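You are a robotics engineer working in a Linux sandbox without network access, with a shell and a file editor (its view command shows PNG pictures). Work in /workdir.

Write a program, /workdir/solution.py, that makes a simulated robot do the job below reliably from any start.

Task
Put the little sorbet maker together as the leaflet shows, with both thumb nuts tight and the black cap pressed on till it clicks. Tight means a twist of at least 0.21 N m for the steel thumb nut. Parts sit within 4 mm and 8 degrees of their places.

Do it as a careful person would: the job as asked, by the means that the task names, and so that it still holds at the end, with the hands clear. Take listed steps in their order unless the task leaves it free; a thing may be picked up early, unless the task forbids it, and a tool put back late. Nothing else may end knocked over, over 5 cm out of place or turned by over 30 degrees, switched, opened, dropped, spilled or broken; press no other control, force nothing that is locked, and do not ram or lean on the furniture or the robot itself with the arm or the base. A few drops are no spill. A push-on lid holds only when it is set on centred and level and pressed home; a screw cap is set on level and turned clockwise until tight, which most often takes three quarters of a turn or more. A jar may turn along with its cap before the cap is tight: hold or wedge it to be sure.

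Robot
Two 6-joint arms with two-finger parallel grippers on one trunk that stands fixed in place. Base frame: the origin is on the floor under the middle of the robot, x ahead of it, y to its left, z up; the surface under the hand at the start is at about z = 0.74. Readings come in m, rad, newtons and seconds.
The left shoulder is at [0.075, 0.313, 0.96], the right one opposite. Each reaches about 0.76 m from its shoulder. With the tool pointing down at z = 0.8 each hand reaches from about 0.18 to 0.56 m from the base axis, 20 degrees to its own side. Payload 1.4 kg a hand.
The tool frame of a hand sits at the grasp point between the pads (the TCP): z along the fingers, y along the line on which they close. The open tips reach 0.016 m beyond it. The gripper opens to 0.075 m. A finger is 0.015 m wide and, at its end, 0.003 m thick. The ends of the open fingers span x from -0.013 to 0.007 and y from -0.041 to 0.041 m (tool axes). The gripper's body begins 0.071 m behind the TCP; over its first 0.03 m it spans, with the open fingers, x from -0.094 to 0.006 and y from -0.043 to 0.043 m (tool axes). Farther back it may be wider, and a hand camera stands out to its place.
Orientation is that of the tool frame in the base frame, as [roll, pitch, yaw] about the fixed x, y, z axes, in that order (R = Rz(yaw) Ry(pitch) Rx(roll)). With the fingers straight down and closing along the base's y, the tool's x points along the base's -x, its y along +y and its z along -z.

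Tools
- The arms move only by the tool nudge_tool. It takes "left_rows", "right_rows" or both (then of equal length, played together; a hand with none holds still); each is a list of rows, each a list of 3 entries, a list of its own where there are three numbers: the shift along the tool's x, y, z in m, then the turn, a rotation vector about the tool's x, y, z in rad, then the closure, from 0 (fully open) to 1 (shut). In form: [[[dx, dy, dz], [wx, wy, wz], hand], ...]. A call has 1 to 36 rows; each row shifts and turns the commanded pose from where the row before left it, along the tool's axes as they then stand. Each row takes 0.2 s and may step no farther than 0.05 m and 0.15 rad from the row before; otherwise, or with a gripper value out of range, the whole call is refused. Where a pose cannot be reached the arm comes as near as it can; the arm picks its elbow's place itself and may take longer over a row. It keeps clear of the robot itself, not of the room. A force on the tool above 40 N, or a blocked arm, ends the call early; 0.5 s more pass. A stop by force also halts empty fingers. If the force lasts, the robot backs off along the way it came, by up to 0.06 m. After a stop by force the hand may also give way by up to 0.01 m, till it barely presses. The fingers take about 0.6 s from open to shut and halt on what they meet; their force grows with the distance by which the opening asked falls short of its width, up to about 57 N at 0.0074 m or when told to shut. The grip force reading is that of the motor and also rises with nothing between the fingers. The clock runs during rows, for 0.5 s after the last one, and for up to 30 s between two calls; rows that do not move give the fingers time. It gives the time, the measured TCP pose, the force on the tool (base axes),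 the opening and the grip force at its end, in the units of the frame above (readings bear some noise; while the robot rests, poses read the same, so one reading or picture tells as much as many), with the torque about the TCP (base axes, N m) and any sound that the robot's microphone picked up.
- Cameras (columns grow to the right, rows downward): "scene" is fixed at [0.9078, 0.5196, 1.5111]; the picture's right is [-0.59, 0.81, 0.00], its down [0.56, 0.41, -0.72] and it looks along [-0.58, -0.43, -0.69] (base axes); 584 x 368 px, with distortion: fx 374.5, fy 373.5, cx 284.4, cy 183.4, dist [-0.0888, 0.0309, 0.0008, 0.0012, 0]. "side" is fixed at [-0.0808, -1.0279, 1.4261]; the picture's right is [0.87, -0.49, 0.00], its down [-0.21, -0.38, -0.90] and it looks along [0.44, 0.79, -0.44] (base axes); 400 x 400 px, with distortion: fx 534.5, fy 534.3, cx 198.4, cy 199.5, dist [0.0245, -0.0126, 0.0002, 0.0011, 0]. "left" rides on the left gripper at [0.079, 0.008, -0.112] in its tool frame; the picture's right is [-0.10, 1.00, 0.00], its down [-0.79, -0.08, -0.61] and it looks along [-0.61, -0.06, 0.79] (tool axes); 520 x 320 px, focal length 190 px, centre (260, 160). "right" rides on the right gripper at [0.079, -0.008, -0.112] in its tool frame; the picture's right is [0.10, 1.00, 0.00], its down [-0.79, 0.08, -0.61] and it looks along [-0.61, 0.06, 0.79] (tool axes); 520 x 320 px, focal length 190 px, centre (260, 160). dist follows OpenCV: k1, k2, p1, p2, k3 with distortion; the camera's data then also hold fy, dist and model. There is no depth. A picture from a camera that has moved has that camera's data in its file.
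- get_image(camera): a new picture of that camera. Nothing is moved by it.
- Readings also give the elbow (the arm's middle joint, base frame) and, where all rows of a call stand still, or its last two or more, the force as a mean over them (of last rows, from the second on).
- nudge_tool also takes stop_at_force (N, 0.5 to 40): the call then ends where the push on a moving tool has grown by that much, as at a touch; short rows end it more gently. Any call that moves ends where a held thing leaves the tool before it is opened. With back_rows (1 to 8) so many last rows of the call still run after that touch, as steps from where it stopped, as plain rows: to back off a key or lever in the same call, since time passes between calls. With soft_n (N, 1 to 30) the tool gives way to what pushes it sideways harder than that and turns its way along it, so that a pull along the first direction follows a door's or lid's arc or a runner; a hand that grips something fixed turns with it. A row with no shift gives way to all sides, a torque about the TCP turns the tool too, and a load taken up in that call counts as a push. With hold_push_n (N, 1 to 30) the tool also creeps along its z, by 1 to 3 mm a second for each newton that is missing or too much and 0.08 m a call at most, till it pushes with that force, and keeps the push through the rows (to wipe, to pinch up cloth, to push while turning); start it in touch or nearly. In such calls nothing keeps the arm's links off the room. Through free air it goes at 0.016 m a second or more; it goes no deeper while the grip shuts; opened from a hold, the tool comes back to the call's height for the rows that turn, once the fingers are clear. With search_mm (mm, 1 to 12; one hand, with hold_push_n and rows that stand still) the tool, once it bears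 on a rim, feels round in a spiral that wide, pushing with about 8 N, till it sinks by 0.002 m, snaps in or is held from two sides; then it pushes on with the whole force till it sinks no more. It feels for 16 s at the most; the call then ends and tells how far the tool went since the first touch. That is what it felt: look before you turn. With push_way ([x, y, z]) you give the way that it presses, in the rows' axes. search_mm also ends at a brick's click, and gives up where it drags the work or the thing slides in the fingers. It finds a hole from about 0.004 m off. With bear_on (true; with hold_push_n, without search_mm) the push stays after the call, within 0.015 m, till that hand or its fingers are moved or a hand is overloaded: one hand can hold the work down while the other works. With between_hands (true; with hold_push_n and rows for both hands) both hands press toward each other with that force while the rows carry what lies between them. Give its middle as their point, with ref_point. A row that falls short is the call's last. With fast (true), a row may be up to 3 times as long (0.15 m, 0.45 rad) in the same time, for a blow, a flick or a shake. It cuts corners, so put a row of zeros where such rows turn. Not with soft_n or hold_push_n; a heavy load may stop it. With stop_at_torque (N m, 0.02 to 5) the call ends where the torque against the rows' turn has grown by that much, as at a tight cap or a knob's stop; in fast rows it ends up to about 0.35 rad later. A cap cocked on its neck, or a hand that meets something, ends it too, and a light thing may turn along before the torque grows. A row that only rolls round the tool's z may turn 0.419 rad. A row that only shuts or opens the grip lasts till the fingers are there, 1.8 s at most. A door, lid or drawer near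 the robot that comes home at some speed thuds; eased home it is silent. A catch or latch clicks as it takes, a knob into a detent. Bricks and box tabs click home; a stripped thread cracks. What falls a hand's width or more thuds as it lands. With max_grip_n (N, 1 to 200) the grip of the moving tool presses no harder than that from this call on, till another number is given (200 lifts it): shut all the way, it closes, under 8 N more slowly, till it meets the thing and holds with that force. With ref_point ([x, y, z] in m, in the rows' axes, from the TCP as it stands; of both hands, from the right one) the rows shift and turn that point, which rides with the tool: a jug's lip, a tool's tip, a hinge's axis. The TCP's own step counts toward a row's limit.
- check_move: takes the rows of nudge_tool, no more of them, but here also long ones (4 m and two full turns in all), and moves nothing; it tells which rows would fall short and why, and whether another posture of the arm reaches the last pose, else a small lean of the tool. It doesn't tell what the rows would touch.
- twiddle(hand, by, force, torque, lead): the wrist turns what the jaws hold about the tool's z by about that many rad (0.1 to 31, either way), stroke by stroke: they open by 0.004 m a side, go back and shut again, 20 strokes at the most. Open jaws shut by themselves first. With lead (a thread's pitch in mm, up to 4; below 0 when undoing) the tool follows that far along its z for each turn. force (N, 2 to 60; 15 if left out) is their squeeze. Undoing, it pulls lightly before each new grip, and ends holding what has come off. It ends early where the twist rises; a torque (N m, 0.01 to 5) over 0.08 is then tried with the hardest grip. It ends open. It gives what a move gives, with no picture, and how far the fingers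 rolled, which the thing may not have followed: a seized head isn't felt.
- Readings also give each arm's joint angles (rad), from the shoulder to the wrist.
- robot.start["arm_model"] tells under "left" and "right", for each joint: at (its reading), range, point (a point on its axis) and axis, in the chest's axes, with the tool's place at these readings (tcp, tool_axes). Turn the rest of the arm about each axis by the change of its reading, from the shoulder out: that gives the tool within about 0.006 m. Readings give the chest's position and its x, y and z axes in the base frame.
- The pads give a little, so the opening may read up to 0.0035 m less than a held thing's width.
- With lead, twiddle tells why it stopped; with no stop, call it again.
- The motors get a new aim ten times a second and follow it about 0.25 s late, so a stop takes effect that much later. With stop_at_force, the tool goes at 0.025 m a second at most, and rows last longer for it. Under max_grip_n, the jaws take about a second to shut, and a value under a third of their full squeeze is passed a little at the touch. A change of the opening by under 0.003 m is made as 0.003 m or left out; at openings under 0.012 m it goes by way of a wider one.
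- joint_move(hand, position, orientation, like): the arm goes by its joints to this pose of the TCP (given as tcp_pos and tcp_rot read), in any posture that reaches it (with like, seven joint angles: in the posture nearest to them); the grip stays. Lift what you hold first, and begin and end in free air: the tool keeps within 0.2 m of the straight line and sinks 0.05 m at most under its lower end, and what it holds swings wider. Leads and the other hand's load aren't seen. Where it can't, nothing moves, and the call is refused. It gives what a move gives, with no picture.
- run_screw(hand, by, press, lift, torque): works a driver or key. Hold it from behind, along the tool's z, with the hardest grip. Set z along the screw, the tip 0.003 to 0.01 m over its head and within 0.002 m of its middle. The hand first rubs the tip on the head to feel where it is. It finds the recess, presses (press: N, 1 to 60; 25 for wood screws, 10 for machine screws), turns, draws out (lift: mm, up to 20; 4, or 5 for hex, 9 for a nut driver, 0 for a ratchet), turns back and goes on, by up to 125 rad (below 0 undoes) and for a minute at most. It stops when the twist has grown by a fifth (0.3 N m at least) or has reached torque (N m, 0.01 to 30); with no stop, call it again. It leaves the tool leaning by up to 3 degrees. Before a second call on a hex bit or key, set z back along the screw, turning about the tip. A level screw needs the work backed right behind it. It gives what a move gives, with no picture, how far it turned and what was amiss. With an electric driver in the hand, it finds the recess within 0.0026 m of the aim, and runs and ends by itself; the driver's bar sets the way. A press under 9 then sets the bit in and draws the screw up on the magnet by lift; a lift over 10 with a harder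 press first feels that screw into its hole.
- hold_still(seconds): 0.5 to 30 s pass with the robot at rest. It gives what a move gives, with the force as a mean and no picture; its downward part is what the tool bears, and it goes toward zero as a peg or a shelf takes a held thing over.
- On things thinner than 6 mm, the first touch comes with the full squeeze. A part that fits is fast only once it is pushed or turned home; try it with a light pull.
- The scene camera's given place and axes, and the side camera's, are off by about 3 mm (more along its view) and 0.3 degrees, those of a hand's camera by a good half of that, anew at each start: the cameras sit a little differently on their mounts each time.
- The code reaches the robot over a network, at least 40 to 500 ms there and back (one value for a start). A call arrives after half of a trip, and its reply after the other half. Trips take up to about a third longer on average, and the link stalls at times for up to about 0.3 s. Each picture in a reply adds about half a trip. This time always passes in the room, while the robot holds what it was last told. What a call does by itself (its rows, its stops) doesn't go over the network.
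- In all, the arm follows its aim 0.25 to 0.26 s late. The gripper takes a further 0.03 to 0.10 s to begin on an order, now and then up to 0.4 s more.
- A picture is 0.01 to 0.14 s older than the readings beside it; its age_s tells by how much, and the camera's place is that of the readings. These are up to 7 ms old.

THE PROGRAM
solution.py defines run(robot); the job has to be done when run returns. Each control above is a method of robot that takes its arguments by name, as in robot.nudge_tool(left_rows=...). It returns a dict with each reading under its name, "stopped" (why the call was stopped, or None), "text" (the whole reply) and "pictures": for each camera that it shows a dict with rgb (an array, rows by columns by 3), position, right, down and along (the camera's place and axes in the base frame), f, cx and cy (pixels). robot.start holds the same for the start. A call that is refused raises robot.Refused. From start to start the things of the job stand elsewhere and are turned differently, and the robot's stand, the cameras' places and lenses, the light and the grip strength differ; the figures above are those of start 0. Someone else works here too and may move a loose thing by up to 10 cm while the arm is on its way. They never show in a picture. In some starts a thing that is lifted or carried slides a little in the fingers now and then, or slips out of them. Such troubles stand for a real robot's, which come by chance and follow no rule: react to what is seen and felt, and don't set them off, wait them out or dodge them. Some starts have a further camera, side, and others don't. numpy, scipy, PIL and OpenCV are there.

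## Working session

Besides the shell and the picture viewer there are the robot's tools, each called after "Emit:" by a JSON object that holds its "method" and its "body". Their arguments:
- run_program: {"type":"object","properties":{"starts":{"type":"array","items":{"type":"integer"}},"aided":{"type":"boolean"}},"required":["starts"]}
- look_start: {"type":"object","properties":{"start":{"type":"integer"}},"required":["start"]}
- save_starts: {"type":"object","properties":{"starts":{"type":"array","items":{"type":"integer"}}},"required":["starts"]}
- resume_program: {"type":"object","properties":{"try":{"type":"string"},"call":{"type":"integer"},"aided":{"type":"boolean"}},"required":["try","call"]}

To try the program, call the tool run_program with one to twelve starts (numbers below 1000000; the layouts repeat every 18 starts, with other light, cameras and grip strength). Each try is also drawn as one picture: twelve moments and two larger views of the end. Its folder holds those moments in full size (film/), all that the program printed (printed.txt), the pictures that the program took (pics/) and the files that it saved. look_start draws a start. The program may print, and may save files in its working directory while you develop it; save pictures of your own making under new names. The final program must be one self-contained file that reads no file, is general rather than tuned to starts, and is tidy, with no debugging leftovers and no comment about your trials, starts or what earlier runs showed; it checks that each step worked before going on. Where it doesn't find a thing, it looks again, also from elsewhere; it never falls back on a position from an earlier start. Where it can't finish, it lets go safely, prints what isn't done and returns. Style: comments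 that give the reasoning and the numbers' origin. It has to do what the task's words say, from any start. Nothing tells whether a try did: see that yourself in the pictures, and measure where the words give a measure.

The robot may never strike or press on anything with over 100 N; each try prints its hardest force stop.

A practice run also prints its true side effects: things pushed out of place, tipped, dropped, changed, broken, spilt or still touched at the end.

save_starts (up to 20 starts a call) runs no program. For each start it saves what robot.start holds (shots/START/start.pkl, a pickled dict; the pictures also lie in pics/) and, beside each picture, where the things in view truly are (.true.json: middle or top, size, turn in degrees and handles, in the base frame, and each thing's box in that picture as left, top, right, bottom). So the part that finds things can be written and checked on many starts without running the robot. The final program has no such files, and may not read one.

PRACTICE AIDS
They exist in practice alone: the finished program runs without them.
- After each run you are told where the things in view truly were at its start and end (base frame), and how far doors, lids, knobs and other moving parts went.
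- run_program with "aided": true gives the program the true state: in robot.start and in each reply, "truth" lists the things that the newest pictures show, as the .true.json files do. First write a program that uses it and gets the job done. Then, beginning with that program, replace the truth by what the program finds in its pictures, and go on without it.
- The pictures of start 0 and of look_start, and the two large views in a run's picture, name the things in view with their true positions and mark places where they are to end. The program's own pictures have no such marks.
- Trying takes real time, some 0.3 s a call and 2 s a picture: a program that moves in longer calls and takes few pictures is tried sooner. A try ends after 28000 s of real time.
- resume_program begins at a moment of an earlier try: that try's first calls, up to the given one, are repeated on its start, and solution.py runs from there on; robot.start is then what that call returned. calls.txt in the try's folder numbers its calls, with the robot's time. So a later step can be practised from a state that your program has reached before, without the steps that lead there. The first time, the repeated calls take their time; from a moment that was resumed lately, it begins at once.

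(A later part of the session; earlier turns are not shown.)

View /workdir/tmp/a.png

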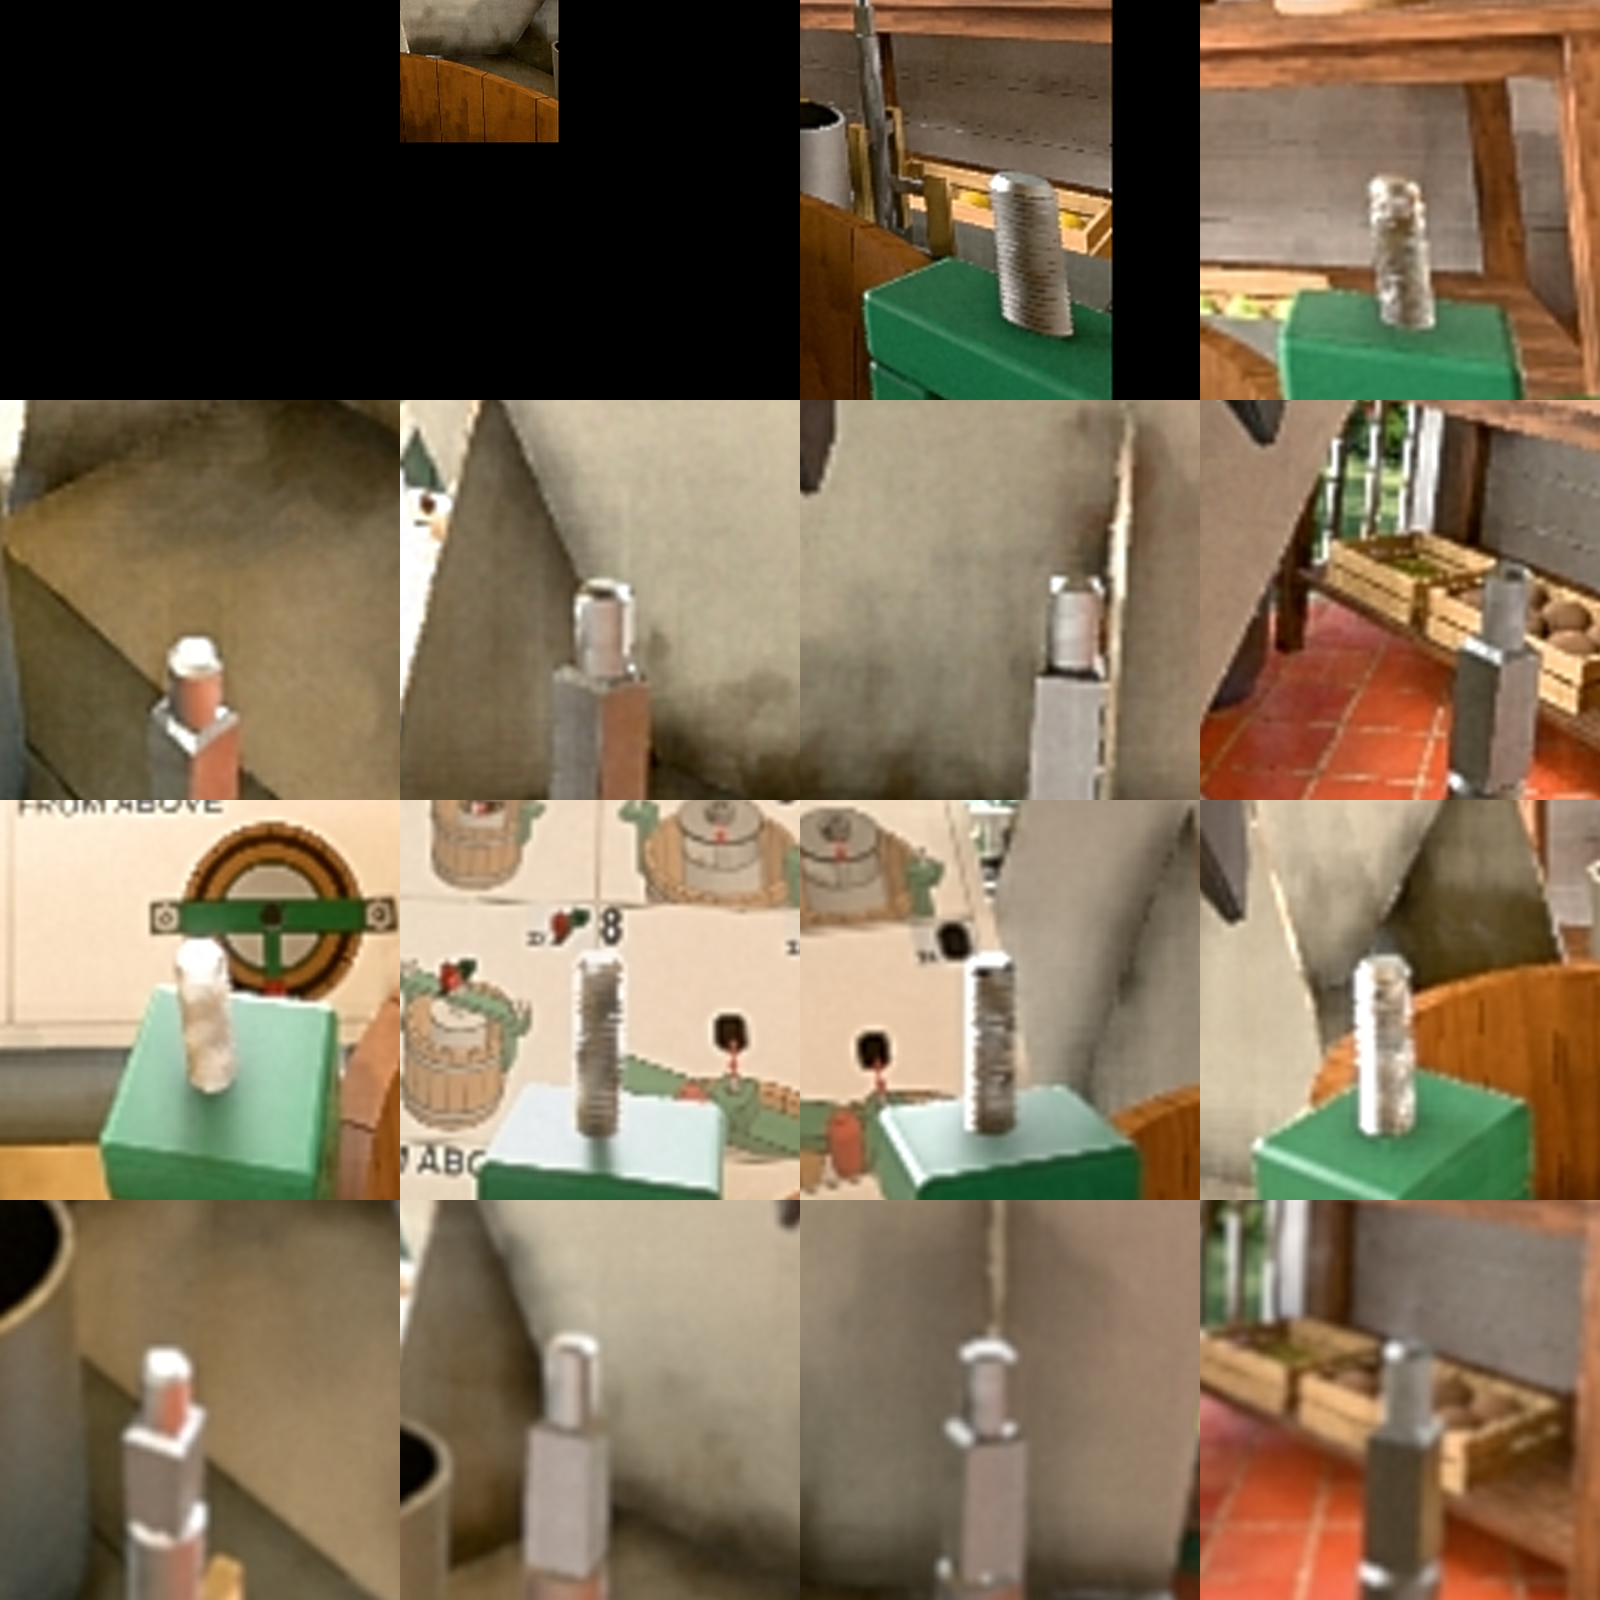

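```bash
cd /workdir; ls; wc -l src/*.py; cat build.sh; cat dev.py devlib.py
```

```text
__pycache__
ba0.py
base.py
build.sh
dev.py
devlib.py
fit0.py
kin.py
mont.py
pics
runs
shots
solution.py
src
start0
t1.py
t2.py
tmp
up.py
   97 src/a_math.py
   69 src/b_kin.py
  121 src/c_arm.py
  194 src/d_view.py
  146 src/e_shape.py
   62 src/g_fit.py
  689 total
#!/bin/bash
# build.sh main.py : solution.py = src/*.py + main
cat src/*.py $1 > solution.py; python3 -m py_compile solution.py
import glob
for _f in sorted(glob.glob('/workdir/src/*.py')): exec(compile(open(_f).read(),_f,'exec'))
import pickle,sys,time,json
np.set_printoptions(precision=4, suppress=True, linewidth=170)
from dev import *
import types,os
def arms_of(st):
    rb=types.SimpleNamespace(start=st); return {h:Arm(rb,h) for h in('left','right')}
def load9(path):
    st,log=pickle.load(open(path,'rb')); A=arms_of(st); V=[]
    for l in log:
        a=A[l['h']]
        if 'cmd' in l:
            a.read(l['r']); a.play=np.sign(l['cmd'][0]-np.array(l['r'][l['h']+'_joint angles'])[[0,1,3,4,5,6]])*([-1,1,1,1,1,-1] if l['h']=='left' else [1,1,1,1,-1,1])
        else: a.play=l['play']; a.opening=l['opening']
        v=View(a,l['pic']); v.tag=l.get('tag',''); v.l=l; V.append(v)
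    return st,A,V
def calibrated(path,redo=False):
    st,A,V=load9(path); c=path.replace('log.pkl','cal.pkl')
    if redo or not os.path.exists(c):
        t=time.time();n=calibrate(list(A.values()),V,[find_features(v) for v in V]); print(path,time.time()-t,n)
        pickle.dump(([a.errors for a in A.values()],[v.rest for v in V]),open(c,'wb'))
    e,r=pickle.load(open(c,'rb'))
    for a,x in zip(A.values(),e): a.errors=x
    for v,x in zip(V,r): v.rest=x; v.place(x)
    return st,A,V
def truth(st):
    tr={}
    for t in st['truth']: tr.setdefault(t['name'],[]).append(t)
    return tr
def overlay(view,bodies,scale=4,box=None,others=(),draw=True,pad=10,size=None):
    im=view.rgb[...,::-1]; P=[visible_edges(view,b,[o for o in (*bodies,*others) if o is not b])[1] for b in bodies]
    if box is None:
        a=np.vstack(P) if sum(map(len,P)) else np.array([[0,0],[519,319]]); lo=np.maximum(a.min(0)-pad,0).astype(int); hi=np.minimum(a.max(0)+pad,[520,320]).astype(int)
    else: lo,hi=np.array(box[:2]),np.array(box[2:])
    if size: scale=size/max(hi-lo)
    im=cv2.resize(im[lo[1]:hi[1],lo[0]:hi[0]],None,fx=scale,fy=scale,interpolation=cv2.INTER_CUBIC)
    if draw:
        for p,c in zip(P,[(255,0,255),(255,255,0),(0,255,255),(0,0,255)]*5):
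            for u in (p-lo+0.5)*scale-0.5: cv2.circle(im,tuple(np.round(u*4).astype(int)),3,c,-1,cv2.LINE_AA,2)
    return cv2.rotate(im,cv2.ROTATE_180)
def montage(ims,cols,path='tmp/a.png'):
    H=max(i.shape[0] for i in ims);W=max(i.shape[1] for i in ims)
    ims=[cv2.copyMakeBorder(i,0,H-i.shape[0],0,W-i.shape[1],0) for i in ims]
    while len(ims)%cols: ims.append(np.zeros_like(ims[0]))
    cv2.imwrite(path,np.vstack([np.hstack(ims[i:i+cols]) for i in range(0,len(ims),cols)]))
def crop(view,c,r,size=400):
    u,d=view.project(np.array(c)); k=r/d*view.f
    M=np.array([[-2*k/size,0,u[0]+k],[0,-2*k/size,u[1]+k]])
    return cv2.warpAffine(view.rgb[...,::-1],M,(size,size),flags=cv2.INTER_CUBIC|cv2.WARP_INVERSE_MAP)
```

```bash
cd /workdir; cat src/a_math.py src/b_kin.py src/c_arm.py
```

```text
import itertools

import cv2
import numpy as np
from scipy import sparse
from scipy.ndimage import maximum_filter1d
from scipy.sparse.csgraph import connected_components
from scipy.spatial import ConvexHull
from scipy.spatial.transform import Rotation

# ----------------------------------------------------------------------------
# Geometry helpers. A pose is a 4x4 matrix; most helpers also take stacks.
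# ----------------------------------------------------------------------------
EX, EY, EZ = np.eye(3)
DEG = np.pi / 180
MM = 0.001


def unit(v):
    return v / np.maximum(np.linalg.norm(v, axis=-1, keepdims=True), 1e-12)


def norm(v):
    return np.linalg.norm(v, axis=-1)


def wrap(angle, period=2 * np.pi):
    return (angle + period / 2) % period - period / 2


def shift(*xyz):
    """Pose that shifts by a vector, or by x, y, z."""
    v = np.asarray(xyz[0] if len(xyz) == 1 else xyz, float)
    T = np.broadcast_to(np.eye(4), v.shape[:-1] + (4, 4)).copy()
    T[..., :3, 3] = v
    return T


def spin(axis, angle):
    """Pose that turns about the coordinate axis 0, 1 or 2."""
    angle = np.asarray(angle, float)
    T = np.broadcast_to(np.eye(4), angle.shape + (4, 4)).copy()
    i, j = (axis + 1) % 3, (axis + 2) % 3
    T[..., i, i] = T[..., j, j] = np.cos(angle)
    T[..., j, i] = np.sin(angle)
    T[..., i, j] = -np.sin(angle)
    return T


def make_pose(position, R):
    T = shift(position)
    T[..., :3, :3] = R
    return T


def inv(T):
    R = np.swapaxes(T[..., :3, :3], -1, -2)
    return make_pose(-(R @ T[..., :3, 3:])[..., 0], R)


def apply(T, points):
    return points @ np.swapaxes(T[..., :3, :3], -1, -2) + (T[..., None, :3, 3] if T.ndim > 2 else T[:3, 3])


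def moved(T, step):
    """T shifted by step[:3] and turned about its own origin by step[3:] (base axes)."""
    return make_pose(T[:3, 3] + step[:3], Rotation.from_rotvec(step[3:]).as_matrix() @ T[:3, :3])


def difference(A, B):
    """The step for which moved(B, step) is A."""
    return np.r_[A[:3, 3] - B[:3, 3], Rotation.from_matrix(A[:3, :3] @ B[:3, :3].T).as_rotvec()]


def heading(T):
    """Turn about the vertical of a pose that stands about upright."""
    return np.arctan2(T[1, 0] - T[0, 1], T[0, 0] + T[1, 1])


def tilt(T):
    return np.arccos(np.clip(T[2, 2], -1, 1))


def upright(position, yaw=0.0):
    return shift(position) @ spin(2, yaw)


def line(A, B, step=0.01, turn=0.05):
    """Poses on the straight way from A (left out) to B."""
    d = difference(B, A)
    n = max(1, int(np.ceil(max(norm(d[:3]) / step, norm(d[3:]) / turn))))
    return np.array([moved(A, d * i / n) for i in range(1, n + 1)])


class Trouble(Exception):
    """A step did not work; the text says what was seen or felt."""


# ----------------------------------------------------------------------------
# Kinematics. Lengths and ranges are those of robot.start["arm_model"]. Both
# arms use the same joint signs here: swing, shoulder, elbow, wrist pitch, wrist
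# yaw and roll, all zero with the upper arm upright and the tool pointing ahead.
# ----------------------------------------------------------------------------
SHOULDER = {"left": np.array([0.06, 0.3, 0.96]), "right": np.array([0.06, -0.3, 0.96])}
LINKS = np.array([[0, 0, 0], [0.02, 0, 0], [0, 0, 0.264], [0.245, 0, 0.06], [0.074, 0, 0], [0, 0, 0]])
JOINT_AXES = [2, 1, 1, 1, 2, 0]
FLANGE_TO_TCP = shift(0.1663, 0, -0.044) @ spin(1, np.pi / 2)
# The elbow's lower end is where the arm is almost straight, not its stop.
Q_MIN = np.array([-2.0, -1.53, -1.15, -1.535, -1.535, -2.059])
Q_MAX = np.array([2.0, 2.05, 1.48, 1.535, 1.535, 2.059])
# Rough masses of the links after the shoulder (kg), only to shape the sag.
LINK_MASS = np.array([1.47, 0.98, 0.47, 0.40, 0.70])


def joint_frames(side, q):
    """The frames after each joint and, last, the TCP's: shape (..., 7, 4, 4)."""
    T, frames = shift(SHOULDER[side]), []
    for j in range(6):
        T = T @ shift(LINKS[j]) @ spin(JOINT_AXES[j], q[..., j])
        frames.append(T)
    return np.stack(frames + [T @ FLANGE_TO_TCP], -3)


def forward(side, q):
    return joint_frames(side, q)[..., 6, :, :]


def jacobian(frames, point):
    """Shift of a point on the hand and turn of the hand for each joint (6x6)."""
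    axes = frames[range(6), :3, JOINT_AXES]
    return np.vstack([np.cross(axes, point - frames[:6, :3, 3]).T, axes.T])


def inverse(side, T):
    """Joint angles with the elbow up; NaN where the pose is too far away."""
    F = T @ inv(FLANGE_TO_TCP)
    wrist = F[..., :3, 3] - SHOULDER[side]
    swing = np.arctan2(wrist[..., 1], wrist[..., 0])
    R = spin(2, -swing) @ F
    pitch = wrap(np.arctan2(-R[..., 2, 0], R[..., 0, 0]) - 1.2) + 1.2
    yaw = np.arcsin(np.clip(R[..., 1, 0], -1, 1))
    roll = np.arctan2(-R[..., 1, 2], R[..., 1, 1])
    x = np.hypot(wrist[..., 0], wrist[..., 1]) - LINKS[1, 0] - LINKS[4, 0] * np.cos(pitch)
    z = wrist[..., 2] + LINKS[4, 0] * np.sin(pitch)
    upper, fore = LINKS[2, 2], norm(LINKS[3])
    with np.errstate(invalid="ignore"):
        bend = np.arccos((x * x + z * z - upper ** 2 - fore ** 2) / (2 * upper * fore))
    shoulder = np.arctan2(x, z) - np.arctan2(fore * np.sin(bend), upper + fore * np.cos(bend))
    elbow = bend - np.arctan2(LINKS[3, 0], LINKS[3, 2])
    return np.stack([swing, shoulder, elbow, pitch - shoulder - elbow, yaw, roll], -1)


def joint_room(q):
    """Distance to the nearest joint limit (rad); below zero out of reach."""
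    return np.nan_to_num(np.minimum(q - Q_MIN, Q_MAX - q), nan=-1).min(-1)


def gravity_torque(frames, load=0.0):
    """Torque of the links' weight, and of a load (kg) at the TCP, on each joint."""
    origins = frames[:, :3, 3]
    centres = np.vstack([(origins[1:5] + origins[2:6]) / 2, apply(frames[6], np.array([-0.04, 0, -0.09])), origins[6]])
    weights = -9.81 * np.outer(np.r_[LINK_MASS, load], EZ)
    first = [0, 0, 1, 2, 3, 4]
    return np.array([frames[j, :3, JOINT_AXES[j]] @ np.cross(centres[k:] - origins[j], weights[k:]).sum(0)
                     for j, k in enumerate(first)])


# ----------------------------------------------------------------------------
# One arm: its readings, its calibration and the rows that move it.
# ----------------------------------------------------------------------------
# How far a moving joint trails its command, and half the play of its gear
# (rad); both measured by moving single joints to and fro under the camera.
FRICTION_LAG = np.array([5.0, 10.0, 10.0, 8.0, 7.5, 5.0]) * 1e-3
GEAR_PLAY = np.array([2.8, 0.65, 0.3, 0.2, 0.8, 0.8]) * 1e-3
Q_MIDDLE = np.array([0, 0.5, -0.2, 0.8, 0, 0])
# Unknowns of the calibration with their expected value and spread: joint
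# offsets, sag per N m, scale errors of the joints, the place of the arm's foot
# and that of the camera on its mount.
OFFSET, SAG, SCALE, FOOT, MOUNT = (slice(6 * i, 6 * i + 6) for i in range(5))
ERROR_MEAN = np.zeros(30)
ERROR_MEAN[SAG] = [0, 0.001, 0.001, 0.005, 0.015, 0.02]
ERROR_SPREAD = np.r_[[0.02, 0.02, 0.02, 0.05, 0.03, 0.07], [1e-6, 0.001, 0.0015, 0.004, 0.012, 0.03],
                     [0.001, 0.004, 0.002, 0.002, 0.002, 0.001], [0.0007] * 3 + [0.001] * 3,
                     [0.0018] * 3 + [0.002] * 3]
FULL_OPENING = 0.075


def camera_pose(picture):
    u, _, vt = np.linalg.svd(np.array([picture[axis] for axis in ("right", "down", "along")]).T)
    return make_pose(picture["position"], u @ vt)


def camera_mount(side):
    """The hand camera's pose in the tool frame, as the readings have it."""
    sign = 1 if side == "left" else -1
    R = Rotation.from_euler("xyz", [-37.77, 0, 90 + sign * 5.6], degrees=True).as_matrix()
    return make_pose([0.0792, sign * 0.0072, -0.112], R)


class Arm:
    def __init__(self, robot, side):
        self.robot, self.side = robot, side
        self.errors = ERROR_MEAN.copy()
        self.way = np.zeros(6)      # each joint's last direction of travel, -1 to 1
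        self.play = np.zeros(6)     # where each gear stands in its play, -1 to 1
        self.bias = np.zeros(6)     # command less reading, apart from friction
        self.closure, self.load = 0.0, 0.0
        self.read(robot.start)
        self.aim = forward(side, self.q)    # the commanded pose, which no reading tells
        self.goal = self.q.copy()           # the joint angles that the command should give

    def read(self, reply):
        side = self.side
        R = Rotation.from_euler("xyz", reply[side + "_tcp_rot"]).as_matrix()
        self.q = inverse(side, make_pose(reply[side + "_tcp_pos"], R))
        self.opening = reply[side + "_opening"]
        self.force = np.array(reply[side + "_ft_force"])
        self.torque = np.array(reply[side + "_ft_torque"])
        self.reply = reply

    def true_frames(self, q, play, load):
        """Joint frames with the calibration's corrections applied."""
        e = self.errors
        torque = gravity_torque(joint_frames(self.side, q), load)
        frames = joint_frames(self.side, q + e[OFFSET] + e[SAG] * torque + e[SCALE] * (q - Q_MIDDLE)
                              - GEAR_PLAY * play)
        foot = shift(SHOULDER[self.side])
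        return moved(foot, e[FOOT]) @ inv(foot) @ frames

    def mount(self):
        return moved(camera_mount(self.side), self.errors[MOUNT])

    @property
    def pose(self):
        """Where the TCP truly is."""
        return self.true_frames(self.q, self.play, self.load)[6]

    @property
    def target(self):
        """Where the TCP was last sent."""
        return self.true_frames(self.goal, self.play, self.load)[6]

    def solve(self, T, play=0.0):
        """The joint readings at which the TCP truly is at T."""
        q = inverse(self.side, T)
        for _ in range(3):
            if np.isnan(q).any():
                raise Trouble("a pose is out of reach")
            q = inverse(self.side, forward(self.side, q) @ inv(self.true_frames(q, play, self.load)[6]) @ T)
        if not joint_room(q) >= 0:
            raise Trouble("a pose is out of reach")
        return q

    def rows(self, path, push=0.0):
        """Rows that lead the joints through path, ahead of it by their friction."""
        rows = []
        for q in path:
            change = q - self.goal
            self.way = np.clip(self.way + change / 0.003, -1, 1)
            self.play = np.clip(self.play + change / GEAR_PLAY, -1, 1)
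            self.goal = q
            command = np.clip(q + self.bias + FRICTION_LAG * self.way + push, Q_MIN, Q_MAX)
            for aim in line(self.aim, forward(self.side, command), 0.048, 0.145):
                step = difference(inv(self.aim) @ aim, np.eye(4))
                rows.append([step[:3].tolist(), step[3:].tolist(), float(self.closure)])
                self.aim = aim
        return rows

    def follow(self, path, push=0.0, **options):
        """Play a joint path, 0.2 s a point."""
        rows = self.rows(path, push)
        for first in range(0, len(rows), 36):
            self.read(self.robot.nudge_tool(**{self.side + "_rows": rows[first:first + 36]}, **options))
            if self.reply["stopped"]:
                break
        return self.reply

    def learn(self, share=0.6):
        """In free air, take what the joints still miss into the next commands."""
        self.bias += share * np.clip(self.goal - self.q, -0.08, 0.08)

    def glide(self, q, pace=0.09):
        """Straight joint move that starts and ends gently."""
        n = int(np.ceil(1.5 * np.abs(q - self.goal).max() / pace)) + 1
        s = np.arange(1, n + 1) / n
        self.follow(self.goal + np.outer(s * s * (3 - 2 * s), q - self.goal))
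```

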